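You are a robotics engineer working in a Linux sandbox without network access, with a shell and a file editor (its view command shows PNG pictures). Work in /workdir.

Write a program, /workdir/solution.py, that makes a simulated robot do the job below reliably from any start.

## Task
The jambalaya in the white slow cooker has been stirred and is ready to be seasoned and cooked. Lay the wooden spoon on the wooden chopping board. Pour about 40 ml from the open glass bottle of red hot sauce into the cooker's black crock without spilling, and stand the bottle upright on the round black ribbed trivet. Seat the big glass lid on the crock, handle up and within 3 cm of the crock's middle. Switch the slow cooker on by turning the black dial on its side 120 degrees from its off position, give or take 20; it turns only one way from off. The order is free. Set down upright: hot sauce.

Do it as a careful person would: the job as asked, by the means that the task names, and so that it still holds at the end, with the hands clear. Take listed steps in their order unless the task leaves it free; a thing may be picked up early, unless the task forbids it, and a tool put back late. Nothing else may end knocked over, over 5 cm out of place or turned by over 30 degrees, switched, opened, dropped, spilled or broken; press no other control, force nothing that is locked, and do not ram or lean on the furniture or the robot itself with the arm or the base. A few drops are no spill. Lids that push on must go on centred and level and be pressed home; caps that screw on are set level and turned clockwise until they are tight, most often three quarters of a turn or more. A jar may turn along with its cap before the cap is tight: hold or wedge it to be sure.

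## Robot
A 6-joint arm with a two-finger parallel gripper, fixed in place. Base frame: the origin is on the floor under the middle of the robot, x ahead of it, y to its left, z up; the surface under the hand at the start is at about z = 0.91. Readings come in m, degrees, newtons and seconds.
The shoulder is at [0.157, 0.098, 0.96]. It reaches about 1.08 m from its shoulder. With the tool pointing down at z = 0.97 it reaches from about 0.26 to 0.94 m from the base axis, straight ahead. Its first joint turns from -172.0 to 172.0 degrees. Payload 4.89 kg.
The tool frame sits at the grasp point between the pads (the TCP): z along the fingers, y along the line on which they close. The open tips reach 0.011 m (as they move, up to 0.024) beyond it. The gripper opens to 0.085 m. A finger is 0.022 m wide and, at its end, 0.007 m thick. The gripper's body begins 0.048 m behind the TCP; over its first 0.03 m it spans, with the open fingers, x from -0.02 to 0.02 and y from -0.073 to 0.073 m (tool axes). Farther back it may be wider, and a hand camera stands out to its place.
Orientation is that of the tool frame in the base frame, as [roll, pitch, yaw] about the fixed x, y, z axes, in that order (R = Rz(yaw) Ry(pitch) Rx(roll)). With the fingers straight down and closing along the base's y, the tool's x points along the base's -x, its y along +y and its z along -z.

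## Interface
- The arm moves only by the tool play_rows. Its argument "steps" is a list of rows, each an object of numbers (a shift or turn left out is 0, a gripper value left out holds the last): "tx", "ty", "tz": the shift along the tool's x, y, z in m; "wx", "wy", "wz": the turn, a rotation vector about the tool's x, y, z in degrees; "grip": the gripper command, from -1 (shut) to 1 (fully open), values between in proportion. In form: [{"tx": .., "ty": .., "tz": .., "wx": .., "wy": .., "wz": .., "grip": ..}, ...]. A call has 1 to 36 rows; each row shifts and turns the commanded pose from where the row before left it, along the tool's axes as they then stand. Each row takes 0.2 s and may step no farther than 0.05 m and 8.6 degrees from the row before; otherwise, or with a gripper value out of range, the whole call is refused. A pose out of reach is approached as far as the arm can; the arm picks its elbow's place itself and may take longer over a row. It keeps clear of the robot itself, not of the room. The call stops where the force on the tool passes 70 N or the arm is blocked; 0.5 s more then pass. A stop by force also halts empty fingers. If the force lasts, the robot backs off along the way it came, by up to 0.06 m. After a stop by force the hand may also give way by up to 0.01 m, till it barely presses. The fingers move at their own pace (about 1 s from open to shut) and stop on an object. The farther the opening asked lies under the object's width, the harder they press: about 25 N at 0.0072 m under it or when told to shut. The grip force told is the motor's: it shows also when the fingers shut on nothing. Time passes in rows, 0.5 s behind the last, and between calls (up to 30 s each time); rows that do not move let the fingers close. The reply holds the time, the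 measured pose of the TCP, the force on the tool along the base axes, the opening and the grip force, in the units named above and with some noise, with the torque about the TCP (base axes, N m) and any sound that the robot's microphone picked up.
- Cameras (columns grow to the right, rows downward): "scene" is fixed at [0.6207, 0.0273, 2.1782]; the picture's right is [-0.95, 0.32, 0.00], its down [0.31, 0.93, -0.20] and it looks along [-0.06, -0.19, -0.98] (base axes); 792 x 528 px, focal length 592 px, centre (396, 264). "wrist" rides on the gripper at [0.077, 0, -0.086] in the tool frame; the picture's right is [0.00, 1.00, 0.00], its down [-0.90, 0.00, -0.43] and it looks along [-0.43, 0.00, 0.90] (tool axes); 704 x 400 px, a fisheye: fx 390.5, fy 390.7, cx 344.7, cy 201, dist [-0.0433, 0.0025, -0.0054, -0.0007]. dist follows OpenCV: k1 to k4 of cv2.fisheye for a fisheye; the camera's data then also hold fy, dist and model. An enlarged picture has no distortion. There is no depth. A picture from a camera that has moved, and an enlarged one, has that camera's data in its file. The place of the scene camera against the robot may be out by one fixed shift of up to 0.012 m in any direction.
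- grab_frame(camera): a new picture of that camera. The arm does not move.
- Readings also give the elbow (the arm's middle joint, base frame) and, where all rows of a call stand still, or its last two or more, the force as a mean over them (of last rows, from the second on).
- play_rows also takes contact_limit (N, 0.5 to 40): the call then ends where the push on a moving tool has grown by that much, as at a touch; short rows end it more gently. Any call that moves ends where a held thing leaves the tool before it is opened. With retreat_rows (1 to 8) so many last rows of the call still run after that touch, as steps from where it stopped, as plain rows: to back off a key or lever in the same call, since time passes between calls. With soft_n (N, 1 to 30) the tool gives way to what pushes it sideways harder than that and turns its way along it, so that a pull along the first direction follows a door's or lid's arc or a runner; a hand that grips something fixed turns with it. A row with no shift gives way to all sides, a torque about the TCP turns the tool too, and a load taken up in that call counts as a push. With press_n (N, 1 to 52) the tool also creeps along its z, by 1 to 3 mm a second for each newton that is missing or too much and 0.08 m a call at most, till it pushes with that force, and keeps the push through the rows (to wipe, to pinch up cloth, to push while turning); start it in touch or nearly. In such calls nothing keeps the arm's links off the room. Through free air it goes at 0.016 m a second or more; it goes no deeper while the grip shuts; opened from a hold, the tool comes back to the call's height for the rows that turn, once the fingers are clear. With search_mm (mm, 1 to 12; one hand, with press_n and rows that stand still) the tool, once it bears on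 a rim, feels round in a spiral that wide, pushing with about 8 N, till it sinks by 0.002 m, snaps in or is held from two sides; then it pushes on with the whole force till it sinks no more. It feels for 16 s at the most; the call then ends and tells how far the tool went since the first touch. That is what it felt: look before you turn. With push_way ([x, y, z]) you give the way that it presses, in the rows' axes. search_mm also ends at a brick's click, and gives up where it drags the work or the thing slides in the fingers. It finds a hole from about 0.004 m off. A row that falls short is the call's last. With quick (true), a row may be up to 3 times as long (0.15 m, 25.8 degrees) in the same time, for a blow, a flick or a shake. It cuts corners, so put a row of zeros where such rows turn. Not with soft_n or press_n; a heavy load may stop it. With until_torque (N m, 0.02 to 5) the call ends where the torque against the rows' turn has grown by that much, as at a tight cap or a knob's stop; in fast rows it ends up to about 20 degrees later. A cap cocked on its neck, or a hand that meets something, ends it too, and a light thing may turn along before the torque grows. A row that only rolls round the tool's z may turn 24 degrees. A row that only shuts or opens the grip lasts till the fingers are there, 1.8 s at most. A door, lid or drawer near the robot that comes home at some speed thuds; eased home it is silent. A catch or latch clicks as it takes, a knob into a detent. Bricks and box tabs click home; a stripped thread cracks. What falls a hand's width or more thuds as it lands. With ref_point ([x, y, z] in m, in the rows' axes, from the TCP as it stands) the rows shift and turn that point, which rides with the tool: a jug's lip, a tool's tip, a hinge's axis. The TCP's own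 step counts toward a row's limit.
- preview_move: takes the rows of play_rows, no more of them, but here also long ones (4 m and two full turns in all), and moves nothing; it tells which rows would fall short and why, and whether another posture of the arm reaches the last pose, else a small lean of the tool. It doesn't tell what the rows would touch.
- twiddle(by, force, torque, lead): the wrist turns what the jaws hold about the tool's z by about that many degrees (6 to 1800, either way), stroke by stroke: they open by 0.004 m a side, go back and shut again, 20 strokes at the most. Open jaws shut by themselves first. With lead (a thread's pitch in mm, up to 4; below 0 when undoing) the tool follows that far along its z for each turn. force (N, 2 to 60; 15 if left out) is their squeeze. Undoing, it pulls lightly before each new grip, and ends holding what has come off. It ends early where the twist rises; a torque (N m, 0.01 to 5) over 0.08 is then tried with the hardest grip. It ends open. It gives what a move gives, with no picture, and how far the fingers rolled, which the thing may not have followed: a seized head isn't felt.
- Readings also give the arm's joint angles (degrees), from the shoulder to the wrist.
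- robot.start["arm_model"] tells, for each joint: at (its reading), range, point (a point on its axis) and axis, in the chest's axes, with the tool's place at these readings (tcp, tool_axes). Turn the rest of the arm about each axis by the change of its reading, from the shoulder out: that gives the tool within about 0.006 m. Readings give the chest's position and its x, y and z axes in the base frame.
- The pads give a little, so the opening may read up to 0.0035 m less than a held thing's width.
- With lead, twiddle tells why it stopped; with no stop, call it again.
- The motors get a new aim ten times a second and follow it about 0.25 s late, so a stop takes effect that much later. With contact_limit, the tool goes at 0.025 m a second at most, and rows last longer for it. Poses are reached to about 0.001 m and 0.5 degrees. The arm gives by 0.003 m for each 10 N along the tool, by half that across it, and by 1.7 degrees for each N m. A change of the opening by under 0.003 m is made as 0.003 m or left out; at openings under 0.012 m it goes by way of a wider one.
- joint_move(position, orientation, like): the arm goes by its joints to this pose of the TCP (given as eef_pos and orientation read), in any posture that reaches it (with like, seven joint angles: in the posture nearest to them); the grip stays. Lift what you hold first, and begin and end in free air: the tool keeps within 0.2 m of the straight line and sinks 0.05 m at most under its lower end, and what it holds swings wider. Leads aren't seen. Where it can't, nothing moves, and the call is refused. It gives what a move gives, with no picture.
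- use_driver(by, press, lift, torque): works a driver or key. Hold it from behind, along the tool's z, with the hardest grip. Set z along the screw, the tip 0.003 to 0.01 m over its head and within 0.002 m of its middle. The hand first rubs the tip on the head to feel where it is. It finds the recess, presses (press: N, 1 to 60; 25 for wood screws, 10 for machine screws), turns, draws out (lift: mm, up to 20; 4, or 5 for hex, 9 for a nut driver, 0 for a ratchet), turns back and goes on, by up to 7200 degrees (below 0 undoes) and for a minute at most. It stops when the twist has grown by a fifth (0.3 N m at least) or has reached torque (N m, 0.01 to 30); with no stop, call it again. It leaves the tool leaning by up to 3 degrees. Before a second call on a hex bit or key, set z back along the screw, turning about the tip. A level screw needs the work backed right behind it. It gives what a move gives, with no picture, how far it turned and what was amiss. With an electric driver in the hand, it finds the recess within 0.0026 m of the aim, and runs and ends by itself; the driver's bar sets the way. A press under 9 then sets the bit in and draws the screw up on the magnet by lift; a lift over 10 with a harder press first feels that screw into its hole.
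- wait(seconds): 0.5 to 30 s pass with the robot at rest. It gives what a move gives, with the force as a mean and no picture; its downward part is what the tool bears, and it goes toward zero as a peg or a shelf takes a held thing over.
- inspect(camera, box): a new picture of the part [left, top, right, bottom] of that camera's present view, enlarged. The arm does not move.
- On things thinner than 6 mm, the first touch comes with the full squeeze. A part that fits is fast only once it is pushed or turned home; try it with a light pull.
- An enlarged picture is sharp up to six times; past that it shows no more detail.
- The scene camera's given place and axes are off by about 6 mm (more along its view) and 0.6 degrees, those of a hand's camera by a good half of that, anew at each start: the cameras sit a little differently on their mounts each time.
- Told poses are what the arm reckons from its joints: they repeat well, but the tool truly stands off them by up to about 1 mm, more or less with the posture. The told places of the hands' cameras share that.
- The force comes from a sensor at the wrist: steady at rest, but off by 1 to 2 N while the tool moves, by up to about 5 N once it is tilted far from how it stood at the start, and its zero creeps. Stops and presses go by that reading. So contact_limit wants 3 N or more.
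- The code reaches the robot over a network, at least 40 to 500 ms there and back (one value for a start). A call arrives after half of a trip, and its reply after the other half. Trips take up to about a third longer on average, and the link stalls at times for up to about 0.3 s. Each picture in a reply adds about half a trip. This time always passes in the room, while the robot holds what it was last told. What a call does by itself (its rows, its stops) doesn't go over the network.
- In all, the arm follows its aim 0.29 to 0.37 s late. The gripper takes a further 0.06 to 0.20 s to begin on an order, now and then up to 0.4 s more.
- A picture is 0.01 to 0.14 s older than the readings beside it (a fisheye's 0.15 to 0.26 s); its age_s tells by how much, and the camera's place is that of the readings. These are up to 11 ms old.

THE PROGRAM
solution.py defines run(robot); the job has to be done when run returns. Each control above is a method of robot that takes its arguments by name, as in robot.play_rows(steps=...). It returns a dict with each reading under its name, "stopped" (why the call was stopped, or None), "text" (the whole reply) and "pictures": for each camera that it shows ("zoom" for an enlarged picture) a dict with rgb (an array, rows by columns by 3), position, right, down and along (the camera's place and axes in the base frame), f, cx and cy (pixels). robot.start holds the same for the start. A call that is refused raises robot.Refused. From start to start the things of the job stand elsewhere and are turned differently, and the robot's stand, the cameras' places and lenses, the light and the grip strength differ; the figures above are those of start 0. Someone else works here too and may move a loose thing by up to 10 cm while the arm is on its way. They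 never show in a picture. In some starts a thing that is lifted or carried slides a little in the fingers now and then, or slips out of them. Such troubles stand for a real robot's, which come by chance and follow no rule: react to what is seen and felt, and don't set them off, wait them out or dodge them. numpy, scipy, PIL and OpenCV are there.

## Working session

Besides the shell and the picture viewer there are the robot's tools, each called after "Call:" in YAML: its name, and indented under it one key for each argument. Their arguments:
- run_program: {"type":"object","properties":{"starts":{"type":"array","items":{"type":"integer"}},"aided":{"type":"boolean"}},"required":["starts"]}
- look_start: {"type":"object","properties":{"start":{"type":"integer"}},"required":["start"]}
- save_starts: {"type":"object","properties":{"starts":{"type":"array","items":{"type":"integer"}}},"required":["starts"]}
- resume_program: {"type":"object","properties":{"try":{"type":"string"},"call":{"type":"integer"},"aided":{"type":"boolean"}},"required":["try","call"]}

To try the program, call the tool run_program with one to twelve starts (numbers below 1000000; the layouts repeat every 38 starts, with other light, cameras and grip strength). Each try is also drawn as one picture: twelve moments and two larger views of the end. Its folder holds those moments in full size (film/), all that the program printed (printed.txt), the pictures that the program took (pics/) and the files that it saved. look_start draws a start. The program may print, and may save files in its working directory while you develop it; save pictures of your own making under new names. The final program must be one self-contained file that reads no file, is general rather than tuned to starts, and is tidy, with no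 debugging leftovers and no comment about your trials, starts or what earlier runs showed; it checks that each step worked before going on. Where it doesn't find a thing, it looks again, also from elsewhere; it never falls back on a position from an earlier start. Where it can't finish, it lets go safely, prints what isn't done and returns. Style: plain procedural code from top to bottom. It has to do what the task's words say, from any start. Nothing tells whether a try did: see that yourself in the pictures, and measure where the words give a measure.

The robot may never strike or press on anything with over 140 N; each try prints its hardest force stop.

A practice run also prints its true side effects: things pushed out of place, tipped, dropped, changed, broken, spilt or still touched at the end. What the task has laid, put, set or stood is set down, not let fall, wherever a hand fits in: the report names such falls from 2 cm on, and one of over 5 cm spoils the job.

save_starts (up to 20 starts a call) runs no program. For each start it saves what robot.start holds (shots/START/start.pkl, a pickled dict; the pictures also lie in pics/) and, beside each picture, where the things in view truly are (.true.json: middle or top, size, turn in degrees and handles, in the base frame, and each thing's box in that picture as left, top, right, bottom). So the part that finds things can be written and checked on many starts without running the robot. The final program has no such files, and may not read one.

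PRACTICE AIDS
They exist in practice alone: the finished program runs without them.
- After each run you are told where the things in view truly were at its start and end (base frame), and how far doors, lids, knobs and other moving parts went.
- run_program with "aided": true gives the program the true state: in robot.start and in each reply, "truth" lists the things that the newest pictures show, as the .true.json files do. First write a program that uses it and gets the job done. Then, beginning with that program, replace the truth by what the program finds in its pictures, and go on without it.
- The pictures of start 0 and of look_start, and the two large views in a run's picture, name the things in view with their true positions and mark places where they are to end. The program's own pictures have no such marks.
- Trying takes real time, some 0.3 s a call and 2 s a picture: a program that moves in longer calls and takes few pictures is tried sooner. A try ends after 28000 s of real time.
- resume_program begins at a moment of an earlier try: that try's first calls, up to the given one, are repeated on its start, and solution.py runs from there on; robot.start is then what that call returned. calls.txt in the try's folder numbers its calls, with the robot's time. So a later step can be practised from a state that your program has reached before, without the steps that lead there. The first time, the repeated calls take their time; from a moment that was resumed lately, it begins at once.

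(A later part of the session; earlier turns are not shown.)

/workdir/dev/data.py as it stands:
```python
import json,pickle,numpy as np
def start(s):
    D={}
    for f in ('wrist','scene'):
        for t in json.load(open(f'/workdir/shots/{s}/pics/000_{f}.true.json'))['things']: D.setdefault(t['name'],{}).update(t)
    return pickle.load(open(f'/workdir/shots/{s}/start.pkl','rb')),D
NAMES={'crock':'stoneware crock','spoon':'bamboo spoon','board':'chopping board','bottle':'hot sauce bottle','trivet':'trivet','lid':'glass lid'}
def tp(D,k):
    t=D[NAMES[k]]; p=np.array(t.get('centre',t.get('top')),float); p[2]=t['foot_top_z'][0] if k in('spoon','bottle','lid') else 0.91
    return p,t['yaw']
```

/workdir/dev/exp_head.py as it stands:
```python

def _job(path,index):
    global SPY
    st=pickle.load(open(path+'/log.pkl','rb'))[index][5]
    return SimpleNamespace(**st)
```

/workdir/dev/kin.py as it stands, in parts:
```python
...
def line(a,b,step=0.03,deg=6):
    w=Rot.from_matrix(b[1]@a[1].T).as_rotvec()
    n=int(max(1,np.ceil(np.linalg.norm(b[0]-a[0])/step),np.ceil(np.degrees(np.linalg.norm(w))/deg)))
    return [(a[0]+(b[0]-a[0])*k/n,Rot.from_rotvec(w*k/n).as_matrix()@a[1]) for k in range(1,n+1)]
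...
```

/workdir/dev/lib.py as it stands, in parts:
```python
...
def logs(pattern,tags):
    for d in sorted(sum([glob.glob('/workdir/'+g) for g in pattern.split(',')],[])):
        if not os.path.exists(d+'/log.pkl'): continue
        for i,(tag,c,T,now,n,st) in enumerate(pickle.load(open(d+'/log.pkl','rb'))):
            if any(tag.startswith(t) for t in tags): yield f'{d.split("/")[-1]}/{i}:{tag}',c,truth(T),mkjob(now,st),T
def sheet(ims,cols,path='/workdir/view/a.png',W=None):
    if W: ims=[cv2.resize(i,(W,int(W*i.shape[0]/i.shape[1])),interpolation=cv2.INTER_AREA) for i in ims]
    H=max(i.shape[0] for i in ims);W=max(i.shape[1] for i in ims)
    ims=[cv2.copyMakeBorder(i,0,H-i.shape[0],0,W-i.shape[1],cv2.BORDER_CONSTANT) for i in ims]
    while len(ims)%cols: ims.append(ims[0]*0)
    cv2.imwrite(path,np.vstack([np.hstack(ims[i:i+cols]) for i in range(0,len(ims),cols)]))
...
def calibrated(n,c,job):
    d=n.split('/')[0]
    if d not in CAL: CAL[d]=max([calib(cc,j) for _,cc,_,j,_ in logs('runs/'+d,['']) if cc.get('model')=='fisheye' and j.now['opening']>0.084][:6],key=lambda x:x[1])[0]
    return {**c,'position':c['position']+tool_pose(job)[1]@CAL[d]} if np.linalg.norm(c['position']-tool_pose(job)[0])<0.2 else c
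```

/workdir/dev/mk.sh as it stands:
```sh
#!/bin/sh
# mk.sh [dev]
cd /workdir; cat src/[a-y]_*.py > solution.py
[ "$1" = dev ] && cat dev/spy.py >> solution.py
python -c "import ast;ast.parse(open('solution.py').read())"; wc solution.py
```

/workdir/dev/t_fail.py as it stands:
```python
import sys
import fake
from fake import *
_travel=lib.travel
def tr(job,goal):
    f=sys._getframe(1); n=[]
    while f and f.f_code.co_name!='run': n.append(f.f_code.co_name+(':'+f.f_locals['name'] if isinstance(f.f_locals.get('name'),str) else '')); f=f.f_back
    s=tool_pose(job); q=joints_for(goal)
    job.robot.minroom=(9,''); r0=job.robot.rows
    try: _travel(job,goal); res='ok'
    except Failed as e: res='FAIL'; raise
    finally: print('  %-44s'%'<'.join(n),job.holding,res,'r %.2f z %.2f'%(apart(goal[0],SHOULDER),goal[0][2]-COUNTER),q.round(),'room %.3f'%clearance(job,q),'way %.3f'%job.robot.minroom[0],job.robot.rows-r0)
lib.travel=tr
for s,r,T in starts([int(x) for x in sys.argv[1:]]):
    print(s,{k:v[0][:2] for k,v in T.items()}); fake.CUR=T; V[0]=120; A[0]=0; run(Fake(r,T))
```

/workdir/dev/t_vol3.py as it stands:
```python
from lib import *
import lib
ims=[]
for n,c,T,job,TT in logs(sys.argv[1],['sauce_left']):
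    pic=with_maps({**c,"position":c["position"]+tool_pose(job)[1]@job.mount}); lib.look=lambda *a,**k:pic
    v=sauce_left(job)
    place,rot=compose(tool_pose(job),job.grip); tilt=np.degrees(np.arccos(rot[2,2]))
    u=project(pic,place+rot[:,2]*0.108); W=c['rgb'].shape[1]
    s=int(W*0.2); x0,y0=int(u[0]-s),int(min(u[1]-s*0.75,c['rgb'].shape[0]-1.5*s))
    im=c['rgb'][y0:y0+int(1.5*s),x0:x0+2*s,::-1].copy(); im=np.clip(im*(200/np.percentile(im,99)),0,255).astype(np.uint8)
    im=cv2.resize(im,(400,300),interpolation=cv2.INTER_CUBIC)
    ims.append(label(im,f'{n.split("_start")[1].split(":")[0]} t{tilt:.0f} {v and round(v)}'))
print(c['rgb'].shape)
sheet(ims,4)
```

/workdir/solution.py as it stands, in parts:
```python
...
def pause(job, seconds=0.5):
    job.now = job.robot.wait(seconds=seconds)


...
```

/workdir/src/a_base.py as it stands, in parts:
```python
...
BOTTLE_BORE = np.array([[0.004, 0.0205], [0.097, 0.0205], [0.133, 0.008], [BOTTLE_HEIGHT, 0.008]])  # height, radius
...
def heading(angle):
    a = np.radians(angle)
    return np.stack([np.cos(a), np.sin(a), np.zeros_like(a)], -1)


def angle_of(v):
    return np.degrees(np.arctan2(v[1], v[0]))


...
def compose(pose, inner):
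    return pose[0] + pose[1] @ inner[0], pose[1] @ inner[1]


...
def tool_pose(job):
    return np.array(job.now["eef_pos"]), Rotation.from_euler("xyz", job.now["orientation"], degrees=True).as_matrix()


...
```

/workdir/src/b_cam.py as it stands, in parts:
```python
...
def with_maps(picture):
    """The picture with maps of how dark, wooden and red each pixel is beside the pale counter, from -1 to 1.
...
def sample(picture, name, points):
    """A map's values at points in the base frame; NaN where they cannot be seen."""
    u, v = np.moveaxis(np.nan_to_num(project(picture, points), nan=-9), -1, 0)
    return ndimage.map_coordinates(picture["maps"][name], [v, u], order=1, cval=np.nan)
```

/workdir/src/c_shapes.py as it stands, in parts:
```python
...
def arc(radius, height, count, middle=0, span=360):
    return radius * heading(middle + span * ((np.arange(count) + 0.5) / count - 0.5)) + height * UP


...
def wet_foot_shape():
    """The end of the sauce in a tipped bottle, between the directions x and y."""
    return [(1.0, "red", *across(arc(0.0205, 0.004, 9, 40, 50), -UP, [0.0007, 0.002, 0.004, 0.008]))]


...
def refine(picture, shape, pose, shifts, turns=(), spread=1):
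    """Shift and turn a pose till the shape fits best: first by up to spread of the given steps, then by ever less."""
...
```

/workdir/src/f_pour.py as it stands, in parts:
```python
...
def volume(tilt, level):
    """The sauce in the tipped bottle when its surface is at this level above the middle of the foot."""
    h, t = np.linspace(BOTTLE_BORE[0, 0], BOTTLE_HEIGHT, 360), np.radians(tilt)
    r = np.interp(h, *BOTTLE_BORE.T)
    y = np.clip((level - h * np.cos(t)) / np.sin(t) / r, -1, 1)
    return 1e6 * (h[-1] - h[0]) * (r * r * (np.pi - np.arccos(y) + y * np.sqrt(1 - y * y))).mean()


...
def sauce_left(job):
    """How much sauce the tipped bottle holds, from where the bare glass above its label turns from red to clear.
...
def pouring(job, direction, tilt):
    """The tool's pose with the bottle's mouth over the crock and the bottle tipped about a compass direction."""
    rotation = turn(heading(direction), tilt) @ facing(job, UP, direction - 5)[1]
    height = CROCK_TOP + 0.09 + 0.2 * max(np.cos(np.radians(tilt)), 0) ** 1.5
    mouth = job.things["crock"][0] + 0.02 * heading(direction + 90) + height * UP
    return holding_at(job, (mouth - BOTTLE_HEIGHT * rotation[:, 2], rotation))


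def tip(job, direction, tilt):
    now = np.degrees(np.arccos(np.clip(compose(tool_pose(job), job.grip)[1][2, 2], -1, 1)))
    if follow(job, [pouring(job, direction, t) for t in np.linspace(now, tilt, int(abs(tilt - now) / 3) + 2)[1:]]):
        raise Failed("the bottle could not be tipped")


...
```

View /workdir/view/a.png

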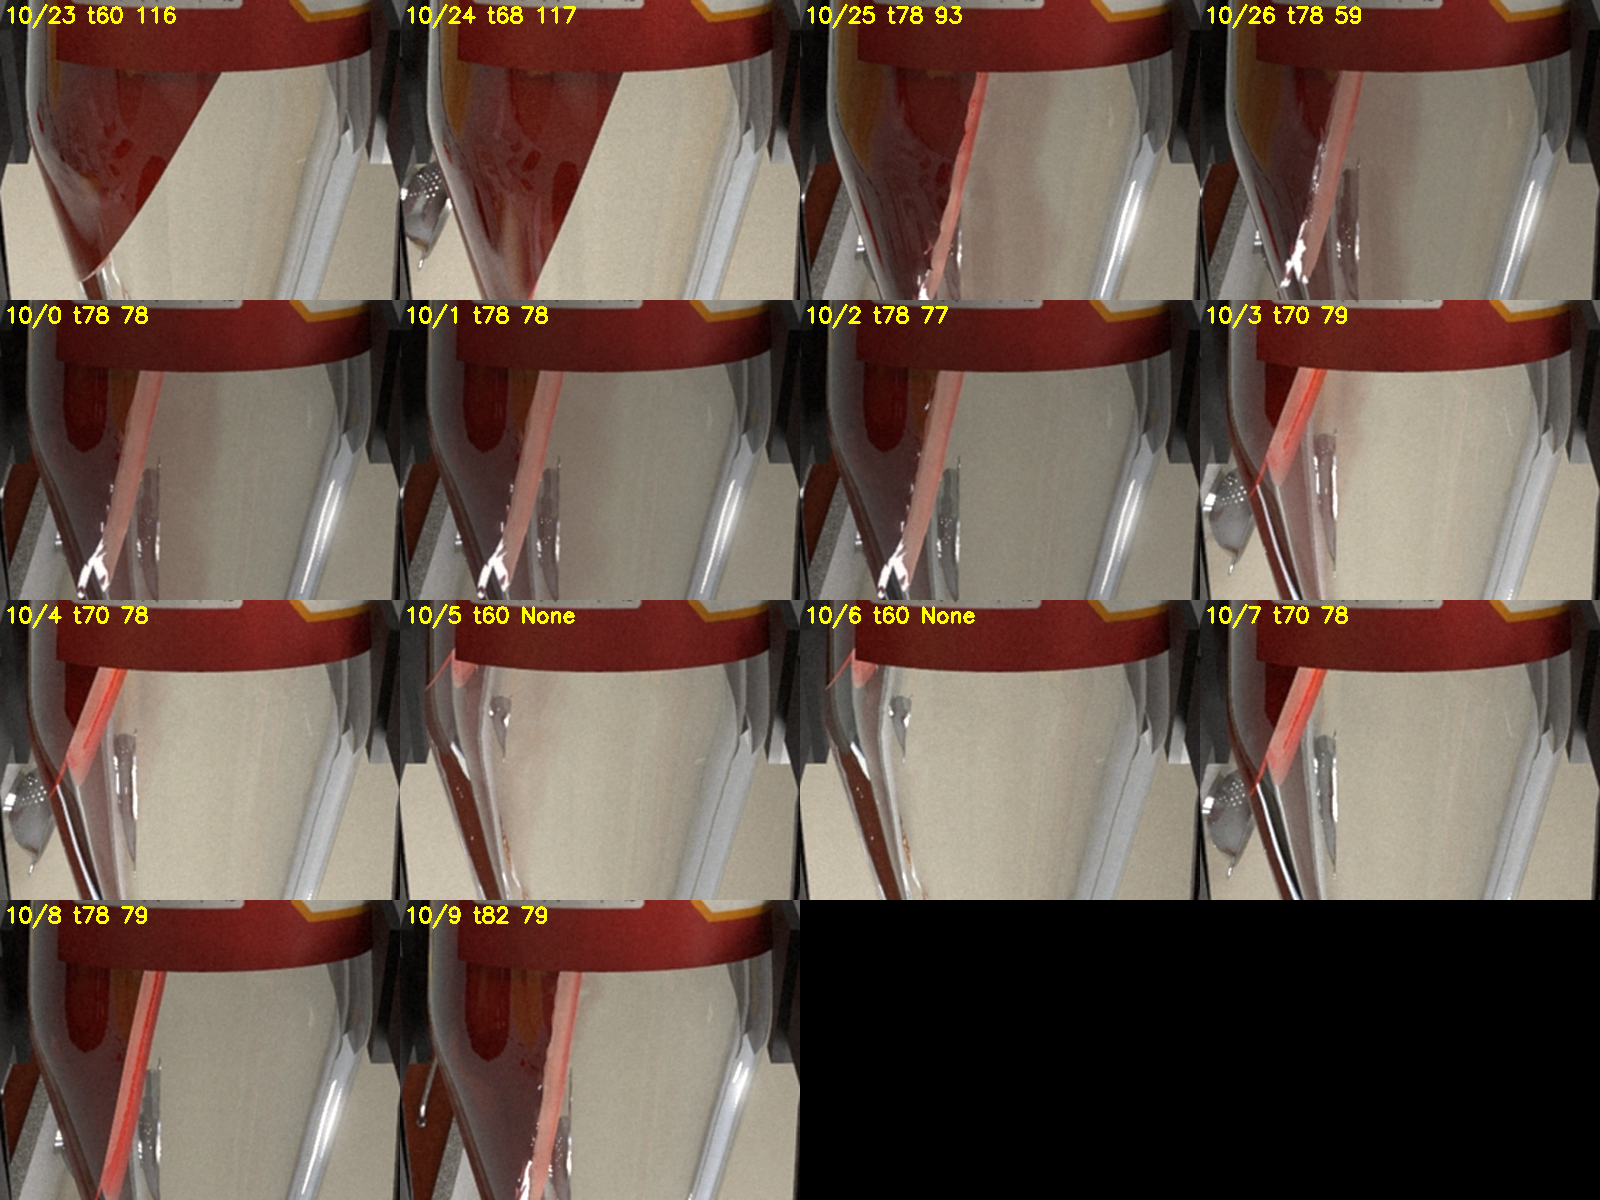

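```bash
cd /workdir/dev; cat > t_vol4.py <<'E'
from lib import *
import lib
ims=[]
for n,c,T,job,TT in logs(sys.argv[1],['sauce_left']):
    picture=with_maps({**c,"position":c["position"]+tool_pose(job)[1]@job.mount})
    place, rotation = compose(tool_pose(job), job.grip); p0=place
    toward = rotation.T @ (picture["position"] - place)
    x, y = rotation @ heading(angle_of(toward)), rotation @ heading(angle_of(toward) + 90)
    foot = np.column_stack([x, -np.sign(y[2]) * y, rotation[:, 2]])
    f = refine(picture, wet_foot_shape(), (place, foot), [0.002 * rotation[:, 2]], spread=8); place=f.place
    eye = rotation.T @ (picture["position"] - place)
    wall = np.vstack([arc(np.interp(h, *BOTTLE_BORE.T), h, 120, angle_of(eye), 110) for h in np.linspace(0.095, 0.103, 5)])
    rays = wall[:, None] + (wall - eye)[:, None] * np.linspace(0, 0.5, 100)[:, None]
    inside = np.hypot(rays[..., 0], rays[..., 1]) < np.interp(rays[..., 2], *BOTTLE_BORE.T) + 1e-6
    lowest = np.where(inside, rays @ rotation[2], np.inf).min(axis=1)
    tint = sample(picture, "tint", place + wall @ rotation.T)
    tilt=np.degrees(np.arccos(rotation[2,2])); vols=np.array([volume(tilt,l) for l in lowest])
    im=np.full((200,400,3),255,np.uint8)
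    for v in range(20,160,20): cv2.line(im,(int(v*2.5),0),(int(v*2.5),200),(200,200,200) if v!=100 else (0,0,0))
    for t in (0,0.2,0.4,0.6,1): cv2.line(im,(0,int(170-t*120)),(400,int(170-t*120)),(200,200,200) if t else (0,0,0))
    for v,t in zip(vols,tint):
        if np.isfinite(t): cv2.circle(im,(int(v*2.5),int(170-t*120)),1,(0,0,200))
    lib.look=lambda *a,**k:picture; v=sauce_left(job)
    if v: cv2.line(im,(int(v*2.5),0),(int(v*2.5),200),(0,160,0),2)
    cv2.putText(im,f'{n.split("_start")[1].split(":")[0]} t{tilt:.0f} {v and round(v)} foot {(place-p0)@rotation[:,2]*1e3:.1f} {f.score:.2f}',(100,16),0,0.5,(0,0,0),1); ims.append(im)
sheet(ims,5)
E
python t_vol4.py runs/016_start*,runs/017_start10
```

```text
(no output)
```

View /workdir/view/a.png

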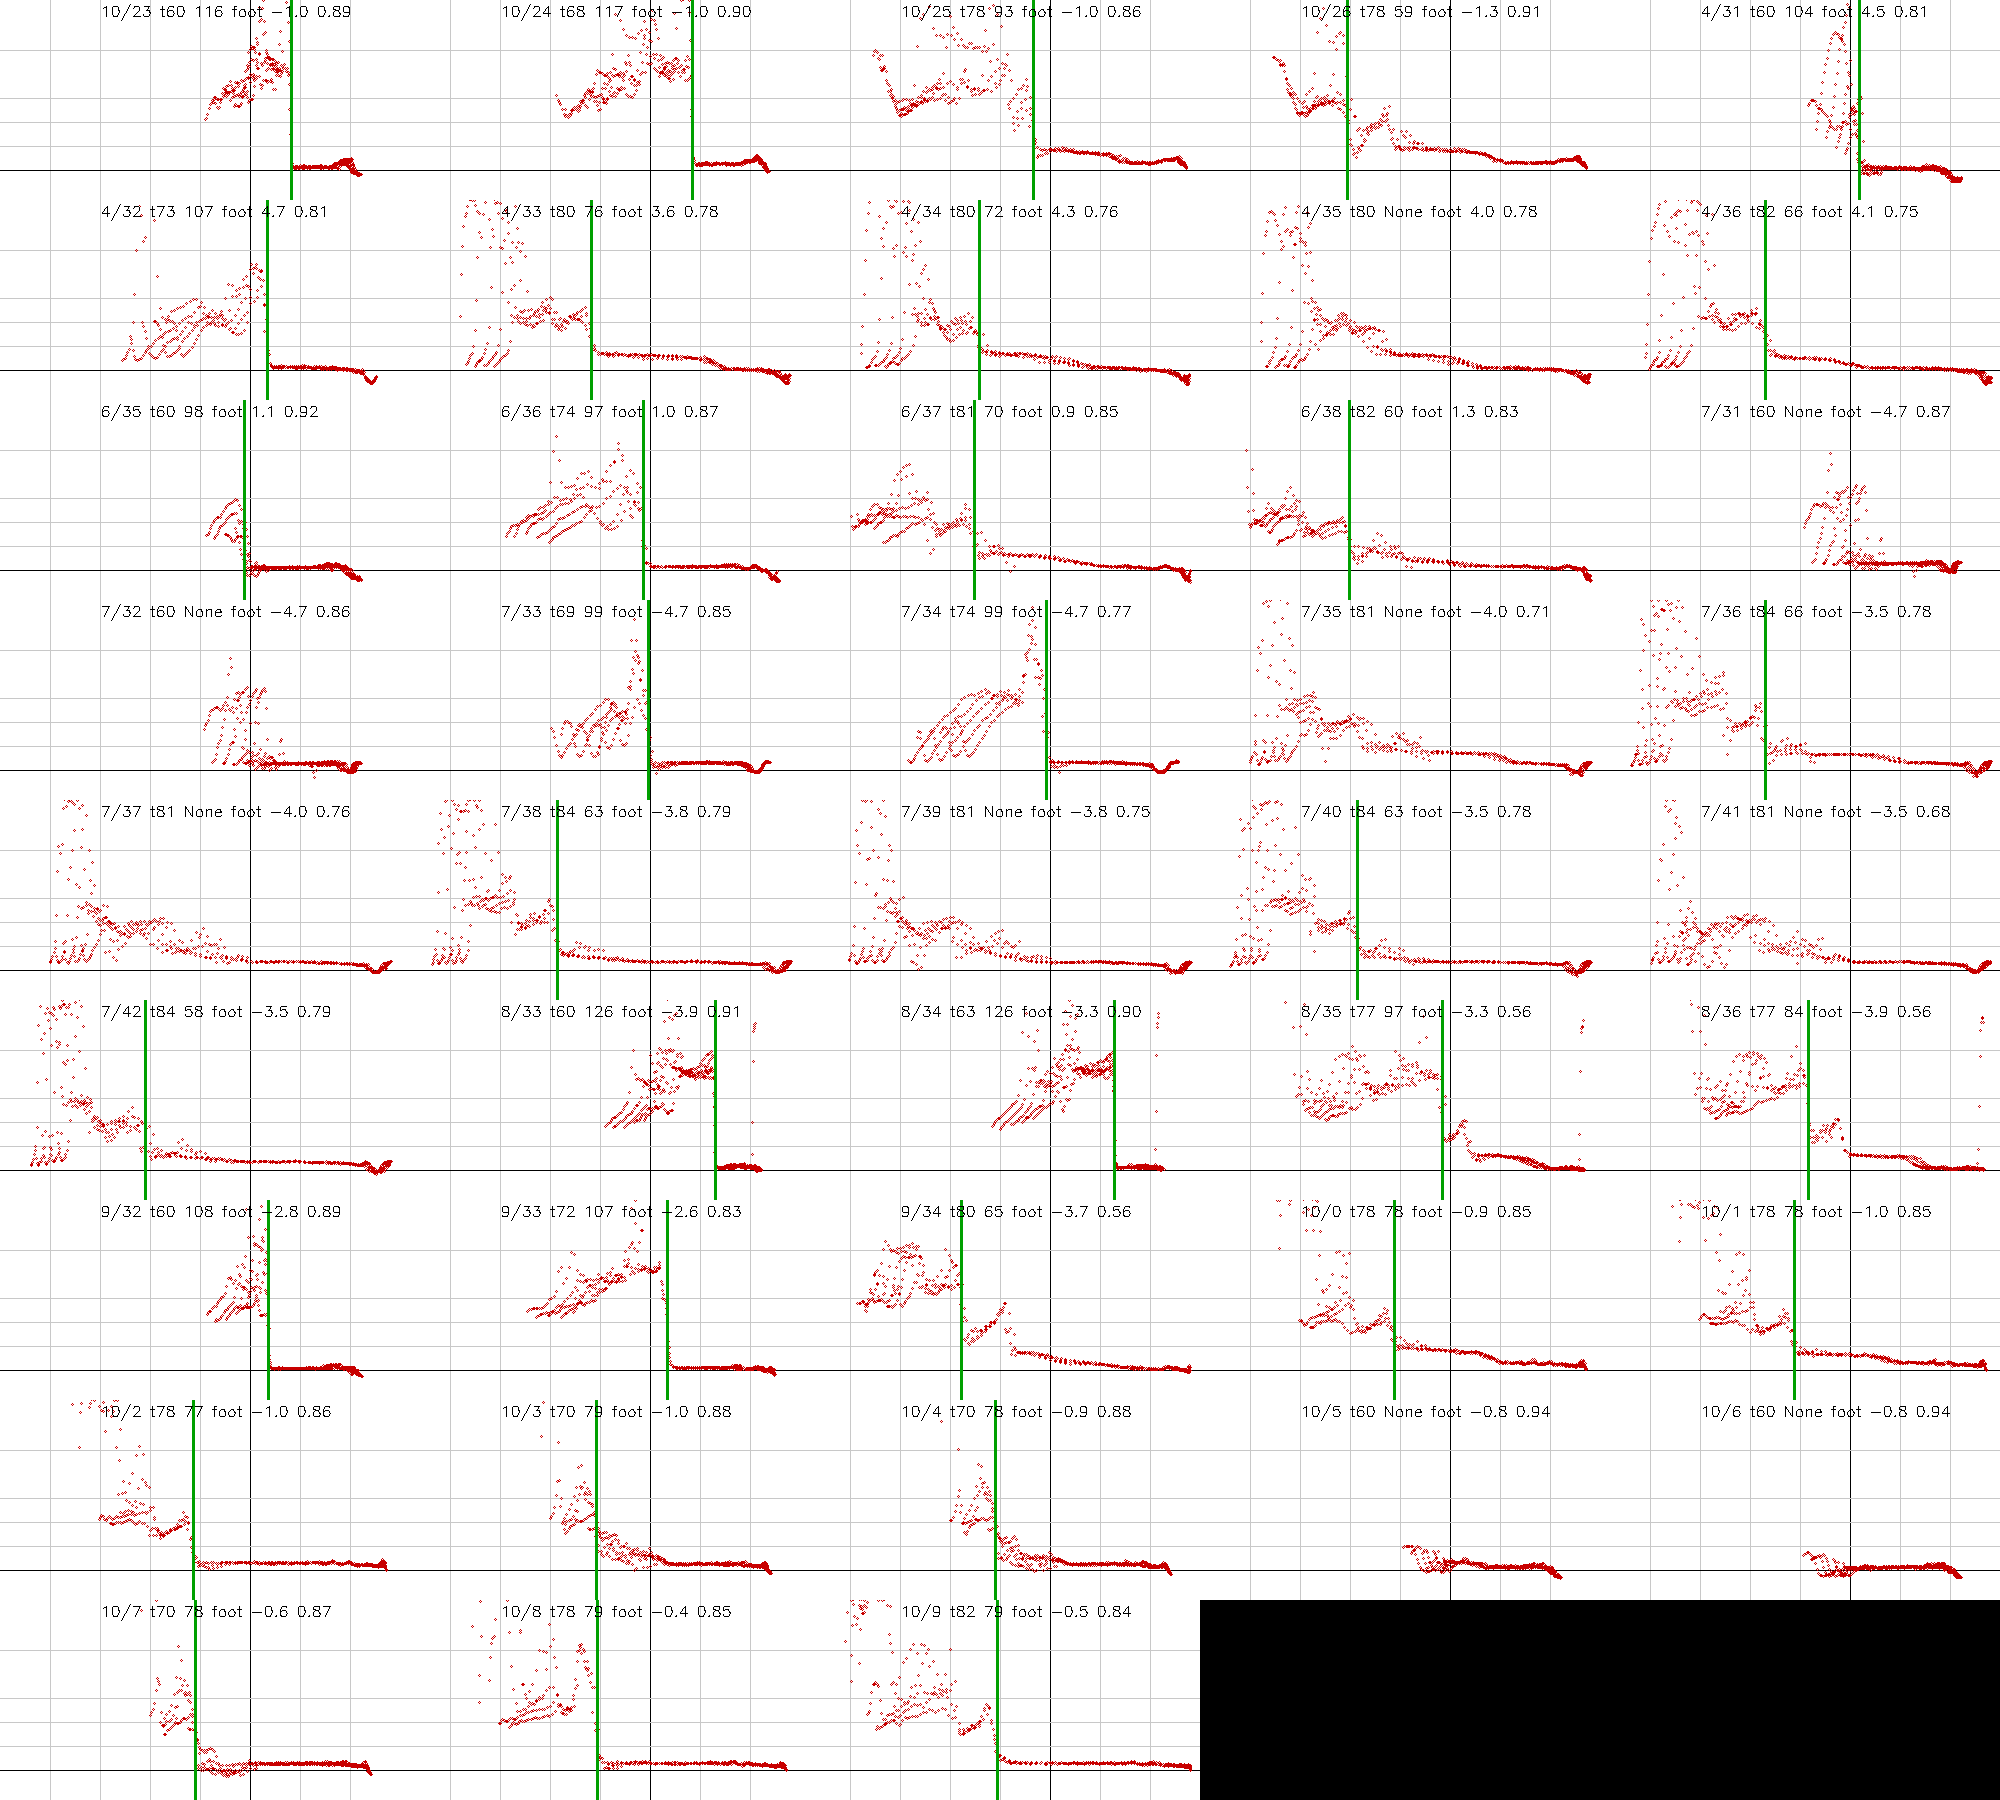

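```bash
cd /workdir; sed -i 's/facing(job, UP, direction - 5)/facing(job, UP, direction + 4)/' src/f_pour.py; cat > dev/exp1.py <<'E'
def _run(robot):
    job=_job('/workdir/runs/016_start10',25); job.robot=robot; job.now=robot.start
    direction=41.5
    for tilt,waits in ((78,(1.5,)),(66,()),(78,(1.5,5)),(72,(1.5,)),(90,(6,)),(81,(1.5,)),(70,()),(81,(1.5,)),(78,(1.5,)),(92,(6,)),(72,()),(84,(1.5,)),(81,(1.5,))):
        tip(job,direction,tilt)
        for w in waits:
            pause(job,w)
            if tilt<86: sauce_left(job)
E
dev/mk.sh dev; cat dev/exp_head.py dev/exp1.py >> solution.py; cd dev; python t_fail.py 0 6 15 22 | grep -v "^  [a-z]*[:_]" | cut -c1-150
```

```text
 1133  6931 55506 solution.py
0 {'crock': array([ 0.75, -0.2 ]), 'spoon': array([ 0.73, -0.2 ]), 'board': array([ 0.45, -0.59]), 'bottle': array([ 0.335, -0.331]), 'trivet': array(
  pour<season                                  bottle ok r 0.70 z 0.39 [ -44.   32.   37.   41.   34. -122.] room 0.074 way 0.064 18
Done, with 40 ml poured.
6 {'crock': array([ 0.8, -0.3]), 'spoon': array([ 0.78, -0.3 ]), 'board': array([ 0.5 , -0.69]), 'bottle': array([ 0.537, -0.453]), 'trivet': array([ 
  pour<season                                  bottle ok r 0.78 z 0.39 [-47.  31.  45.  77.  30. -89.] room 0.060 way 0.060 19
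Done, with 40 ml poured.
15 {'crock': array([ 0.8, -0.2]), 'spoon': array([ 0.78, -0.2 ]), 'board': array([ 0.5 , -0.59]), 'bottle': array([ 0.485, -0.354]), 'trivet': array([
  pour<season                                  bottle ok r 0.75 z 0.39 [ -42.   30.   44.   64.   30. -101.] room 0.062 way 0.062 20
Done, with 40 ml poured.
22 {'crock': array([0.672, 0.389]), 'spoon': array([0.657, 0.375]), 'board': array([ 0.735, -0.099]), 'bottle': array([0.547, 0.067]), 'trivet': array
  pour<season                                  bottle ok r 0.71 z 0.39 [   4.   27.   45.   52.   32. -113.] room 0.067 way 0.057 17
Done, with 40 ml poured.
```

Call:
resume_program:
  try: "016_start10"
  call: 109
  aided: true

```text
start 10: the program ran to its end; ended at 320 s after 42 calls; force stops 0; side effects: hot sauce tipped; hot sauce is still touched; picture: runs/018_start10/film.png
truly, at the start (base frame, m): bamboo spoon middle [0.73, -0.3, 1.113], turned 165.0 degrees; chopping board top [0.45, -0.69, 0.92], turned -93.0 degrees; hot sauce bottle middle [0.342, -0.439, 1.001], turned -128.0 degrees; stoneware crock middle [0.75, -0.3, 1.043], turned 161.0 degrees; trivet top [0.45, -0.26, 0.928], turned -90.0 degrees; glass lid middle [0.433, 0.195, 0.949], turned 163.0 degrees; crock rim top [0.75, -0.3, 1.097], turned -90.0 degrees; heat dial middle [0.793, -0.174, 0.978], turned to 0.0 degrees (shut 0.0, open 180.0); trivet middle [0.45, -0.26, 0.919], turned -90.0 degrees
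truly, at the end (base frame, m): bamboo spoon middle [0.457, -0.677, 0.925], turned 89.0 degrees; chopping board top [0.45, -0.69, 0.92], turned -93.0 degrees; hot sauce bottle middle [0.675, -0.217, 1.196], turned -138.0 degrees; stoneware crock middle [0.75, -0.3, 1.043], turned 161.0 degrees; trivet top [0.45, -0.26, 0.928], turned -90.0 degrees; glass lid middle [0.433, 0.195, 0.949], turned 163.0 degrees; crock rim top [0.75, -0.3, 1.097], turned -90.0 degrees; heat dial middle [0.793, -0.174, 0.978], turned to 0.0 degrees (shut 0.0, open 180.0); slow cooker middle [0.75, -0.3, 0.998], turned 161.0 degrees; trivet middle [0.45, -0.26, 0.919], turned -90.0 degrees; peeled shrimp middle [0.701, 0.119, 0.921], turned 30.0 degrees; peeled shrimp middle [0.662, 0.135, 0.921], turned -102.0 degrees
truly, parts that move: heat dial turns from 0 (shut) to 180 (open) degrees: 0 at the start, 0 to 0 on the way, 0 at the end
      tip 78.0
5 sauce 74.5 tilt 78.4 true tilt 79
      tip 66.0
      tip 78.0
10 sauce 72.4 tilt 77.8 true tilt 78
13 sauce 72.8 tilt 77.8 true tilt 78
      tip 72.0
17 sauce 70.2 tilt 72.4 true tilt 73
      tip 90.0
      tip 81.0
23 sauce 51.8 tilt 81.2 true tilt 82
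      tip 70.0
      tip 81.0
28 sauce 50.2 tilt 80.6 true tilt 81
      tip 78.0
32 sauce 40.3 tilt 78.6 true tilt 79
      tip 92.0
      tip 72.0
      tip 84.0
39 sauce 37.7 tilt 84.1 true tilt 84
      tip 81.0
43 sauce 34.2 tilt 81.3 true tilt 82
```

```bash
cd /workdir/dev; python t_vol3.py runs/018_start10; cp ../view/a.png ../view/b.png; python t_vol4.py runs/018_start10; python -c "
import cv2,numpy as np
a=cv2.imread('../view/a.png');b=cv2.imread('../view/b.png');a=cv2.resize(a,(1600,int(a.shape[0]*0.8)));cv2.imwrite('../view/a.png',np.vstack([b,a]))"
```

```text
(704, 704, 3)
```

View /workdir/view/a.png

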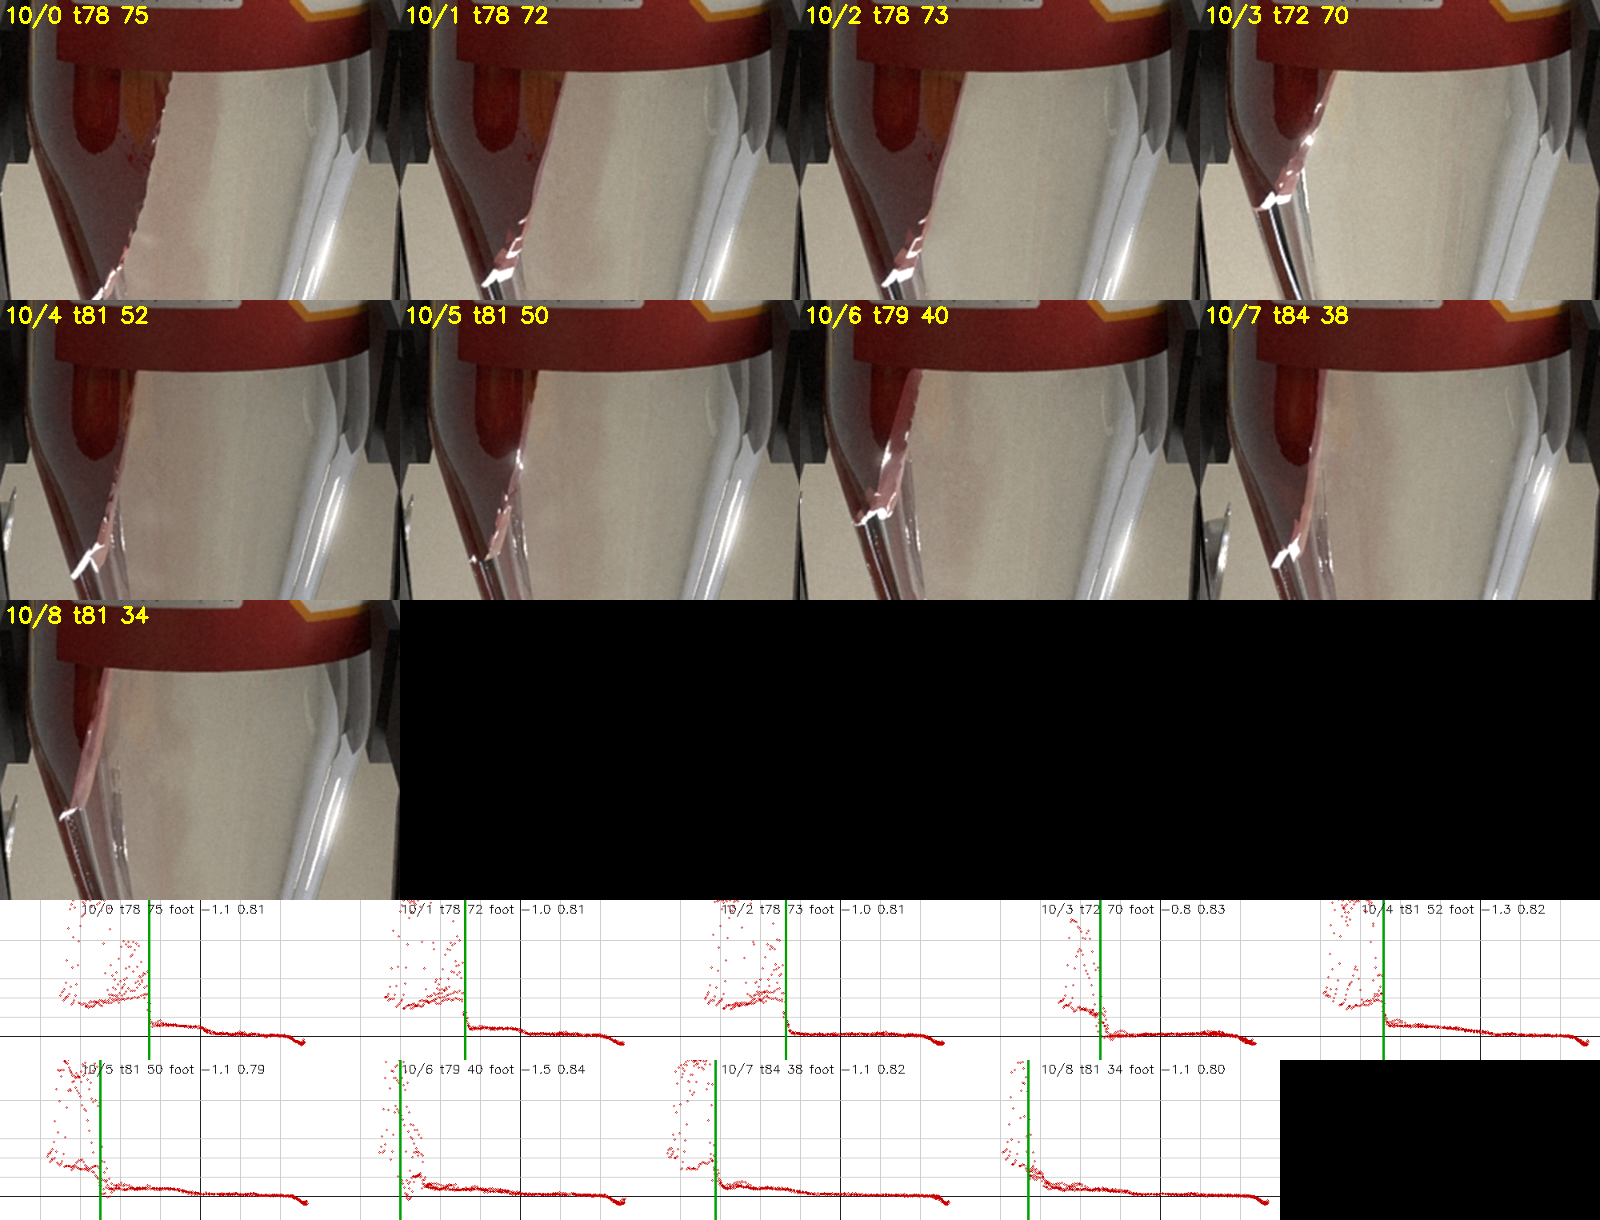

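```bash
cd /workdir/dev; cat > t_ref.py <<'E'
from lib import *
def old(rgb):
    palest = rgb.min(axis=2); low, high = np.percentile(palest, [70, 90]); return np.median(rgb[(palest >= low) & (palest <= high)], axis=0)
def new(rgb):
    pale=2*rgb.min(axis=2)-rgb.max(axis=2)
    return np.median(rgb[pale>0.65*np.percentile(pale,97)],axis=0)
import collections
R=collections.defaultdict(list)
for n,c,T,job,TT in logs('runs/015*,runs/016*',['']):
    rgb=cv2.GaussianBlur(c["rgb"].astype(np.float32), (0, 0), 0.7); a,b=old(rgb),new(rgb)
    R[n.split('/')[0],n.split(':')[1]+':'+n.split(':')[2]].append((a,b))
for k,v in sorted(R.items()):
    v=np.array(v); ch=lambda x:np.log(x[:,0]/x[:,2]); r=v[:,1].mean(1)/v[:,0].mean(1)
    if k[0] in('016_start8','016_start4','016_start7'): print(k[0],k[1].ljust(28),len(v),'ratio %.2f..%.2f'%(r.min(),r.max()),'old r/b %.2f..%.2f'%(ch(v[:,0]).min(),ch(v[:,0]).max()),'new %.2f..%.2f'%(ch(v[:,1]).min(),ch(v[:,1]).max()),v[0,1].round())
E
python t_ref.py
```

```text
016_start4 find_board+spoon:wrist       17 ratio 1.00..1.51 old r/b -0.07..0.48 new -0.07..-0.00 [159. 162. 160.]
016_start4 find_bottle:wrist            2 ratio 0.99..0.99 old r/b -0.02..-0.02 new -0.02..-0.02 [144. 148. 147.]
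016_start4 find_crock+bottle:wrist      1 ratio 1.02..1.02 old r/b -0.04..-0.04 new -0.03..-0.03 [142. 146. 147.]
016_start4 find_crock+lid:wrist         1 ratio 1.00..1.00 old r/b -0.01..-0.01 new -0.02..-0.02 [144. 149. 146.]
016_start4 find_crock:wrist             4 ratio 0.97..0.98 old r/b -0.02..-0.01 new -0.02..-0.02 [147. 151. 150.]
016_start4 find_dial_:wrist             1 ratio 0.95..0.95 old r/b -0.05..-0.05 new -0.04..-0.04 [149. 154. 155.]
016_start4 find_lid:wrist               1 ratio 0.98..0.98 old r/b -0.04..-0.04 new -0.05..-0.05 [142. 148. 149.]
016_start4 find_spoon:wrist             3 ratio 0.97..1.01 old r/b -0.02..0.01 new -0.02..-0.01 [160. 165. 164.]
016_start4 find_trivet+bottle:wrist     1 ratio 1.01..1.01 old r/b -0.01..-0.01 new -0.03..-0.03 [144. 149. 148.]
016_start4 guesses_board+spoon:scene    2 ratio 0.99..1.00 old r/b -0.06..-0.06 new -0.06..-0.06 [162. 169. 172.]
016_start4 read_dial_:wrist             2 ratio 1.02..1.03 old r/b -0.04..-0.02 new -0.05..-0.01 [146. 148. 153.]
016_start4 sauce_left_+bottle:zoom      6 ratio 0.98..0.99 old r/b 0.04..0.04 new 0.05..0.05 [124. 123. 118.]
016_start4 start_:scene                 1 ratio 0.99..0.99 old r/b -0.06..-0.06 new -0.06..-0.06 [161. 169. 171.]
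016_start4 start_:wrist                 1 ratio 0.98..0.98 old r/b -0.03..-0.03 new -0.04..-0.04 [139. 144. 145.]
016_start4 take_bottle:wrist            1 ratio 1.01..1.01 old r/b 0.00..0.00 new -0.01..-0.01 [151. 155. 153.]
016_start4 take_lid:wrist               1 ratio 0.98..0.98 old r/b -0.04..-0.04 new -0.05..-0.05 [149. 155. 156.]
016_start4 take_spoon:wrist             2 ratio 0.97..0.97 old r/b -0.01..-0.01 new -0.02..-0.02 [156. 161. 160.]
016_start7 find_board+spoon:wrist       17 ratio 0.93..1.14 old r/b 0.06..0.52 new 0.05..0.10 [192. 178. 176.]
016_start7 find_bottle:wrist            34 ratio 0.92..1.23 old r/b 0.05..0.23 new 0.06..0.17 [172. 160. 158.]
016_start7 find_crock+bottle:wrist      1 ratio 1.00..1.00 old r/b 0.07..0.07 new 0.08..0.08 [163. 152. 151.]
016_start7 find_crock+lid:wrist         1 ratio 1.02..1.02 old r/b 0.09..0.09 new 0.07..0.07 [165. 155. 153.]
016_start7 find_crock:wrist             4 ratio 0.97..0.98 old r/b 0.08..0.08 new 0.08..0.08 [187. 174. 172.]
016_start7 find_dial_:wrist             1 ratio 0.92..0.92 old r/b 0.06..0.06 new 0.05..0.05 [192. 180. 184.]
016_start7 find_lid:wrist               1 ratio 0.97..0.97 old r/b 0.07..0.07 new 0.06..0.06 [171. 160. 160.]
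016_start7 find_spoon:wrist             3 ratio 0.97..1.02 old r/b 0.08..0.11 new 0.08..0.09 [181. 169. 167.]
016_start7 find_trivet+bottle:wrist     1 ratio 1.02..1.02 old r/b 0.10..0.10 new 0.08..0.08 [167. 155. 154.]
016_start7 guesses_board+spoon:scene    2 ratio 0.98..1.00 old r/b 0.03..0.04 new 0.03..0.04 [167. 159. 162.]
016_start7 guesses_bottle:scene         3 ratio 0.97..0.98 old r/b 0.03..0.04 new 0.03..0.03 [167. 160. 162.]
016_start7 read_dial_:wrist             2 ratio 0.96..0.98 old r/b 0.04..0.04 new 0.05..0.06 [166. 154. 157.]
016_start7 sauce_left_+bottle:zoom      12 ratio 1.01..1.03 old r/b 0.10..0.11 new 0.08..0.09 [163. 151. 149.]
016_start7 start_:scene                 1 ratio 0.97..0.97 old r/b 0.03..0.03 new 0.03..0.03 [161. 154. 156.]
016_start7 start_:wrist                 1 ratio 0.98..0.98 old r/b 0.07..0.07 new 0.07..0.07 [153. 143. 143.]
016_start7 take_bottle:wrist            1 ratio 1.01..1.01 old r/b 0.09..0.09 new 0.09..0.09 [186. 172. 171.]
016_start7 take_lid:wrist               1 ratio 0.94..0.94 old r/b 0.07..0.07 new 0.07..0.07 [187. 176. 175.]
016_start7 take_spoon:wrist             2 ratio 0.97..0.98 old r/b 0.08..0.08 new 0.07..0.07 [180. 169. 168.]
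016_start8 find_board+spoon:wrist       19 ratio 0.94..1.20 old r/b -0.10..0.34 new -0.10..-0.02 [179. 186. 184.]
016_start8 find_bottle:wrist            2 ratio 0.99..1.02 old r/b -0.07..-0.04 new -0.07..-0.07 [157. 163. 168.]
016_start8 find_crock+bottle:wrist      1 ratio 1.02..1.02 old r/b -0.07..-0.07 new -0.08..-0.08 [175. 183. 189.]
016_start8 find_crock+lid:wrist         1 ratio 1.01..1.01 old r/b -0.08..-0.08 new -0.08..-0.08 [161. 170. 174.]
016_start8 find_crock:wrist             4 ratio 0.95..0.97 old r/b -0.09..-0.08 new -0.08..-0.07 [160. 167. 173.]
016_start8 find_dial_:wrist             1 ratio 0.91..0.91 old r/b -0.09..-0.09 new -0.09..-0.09 [156. 163. 172.]
016_start8 find_lid:wrist               3 ratio 0.95..0.97 old r/b -0.09..-0.08 new -0.08..-0.07 [151. 157. 163.]
016_start8 find_spoon:wrist             3 ratio 0.96..1.01 old r/b -0.08..-0.04 new -0.08..-0.06 [162. 169. 174.]
016_start8 find_trivet+bottle:wrist     1 ratio 1.01..1.01 old r/b -0.02..-0.02 new -0.06..-0.06 [154. 160. 163.]
016_start8 guesses_board+spoon:scene    2 ratio 1.03..1.03 old r/b -0.15..-0.15 new -0.16..-0.16 [176. 191. 206.]
016_start8 read_dial_:wrist             2 ratio 0.95..0.96 old r/b -0.10..-0.09 new -0.09..-0.09 [147. 152. 160.]
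016_start8 sauce_left_+bottle:zoom      4 ratio 0.98..1.00 old r/b 0.03..0.03 new 0.03..0.04 [154. 154. 148.]
016_start8 start_:scene                 1 ratio 1.05..1.05 old r/b -0.15..-0.15 new -0.16..-0.16 [180. 195. 211.]
016_start8 start_:wrist                 1 ratio 0.96..0.96 old r/b -0.08..-0.08 new -0.09..-0.09 [153. 162. 167.]
016_start8 take_bottle:wrist            1 ratio 1.00..1.00 old r/b -0.03..-0.03 new -0.04..-0.04 [157. 161. 164.]
016_start8 take_lid:wrist               2 ratio 0.95..0.96 old r/b -0.09..-0.08 new -0.09..-0.09 [156. 165. 170.]
016_start8 take_spoon:wrist             2 ratio 0.97..0.97 old r/b -0.08..-0.07 new -0.08..-0.08 [170. 178. 183.]
```

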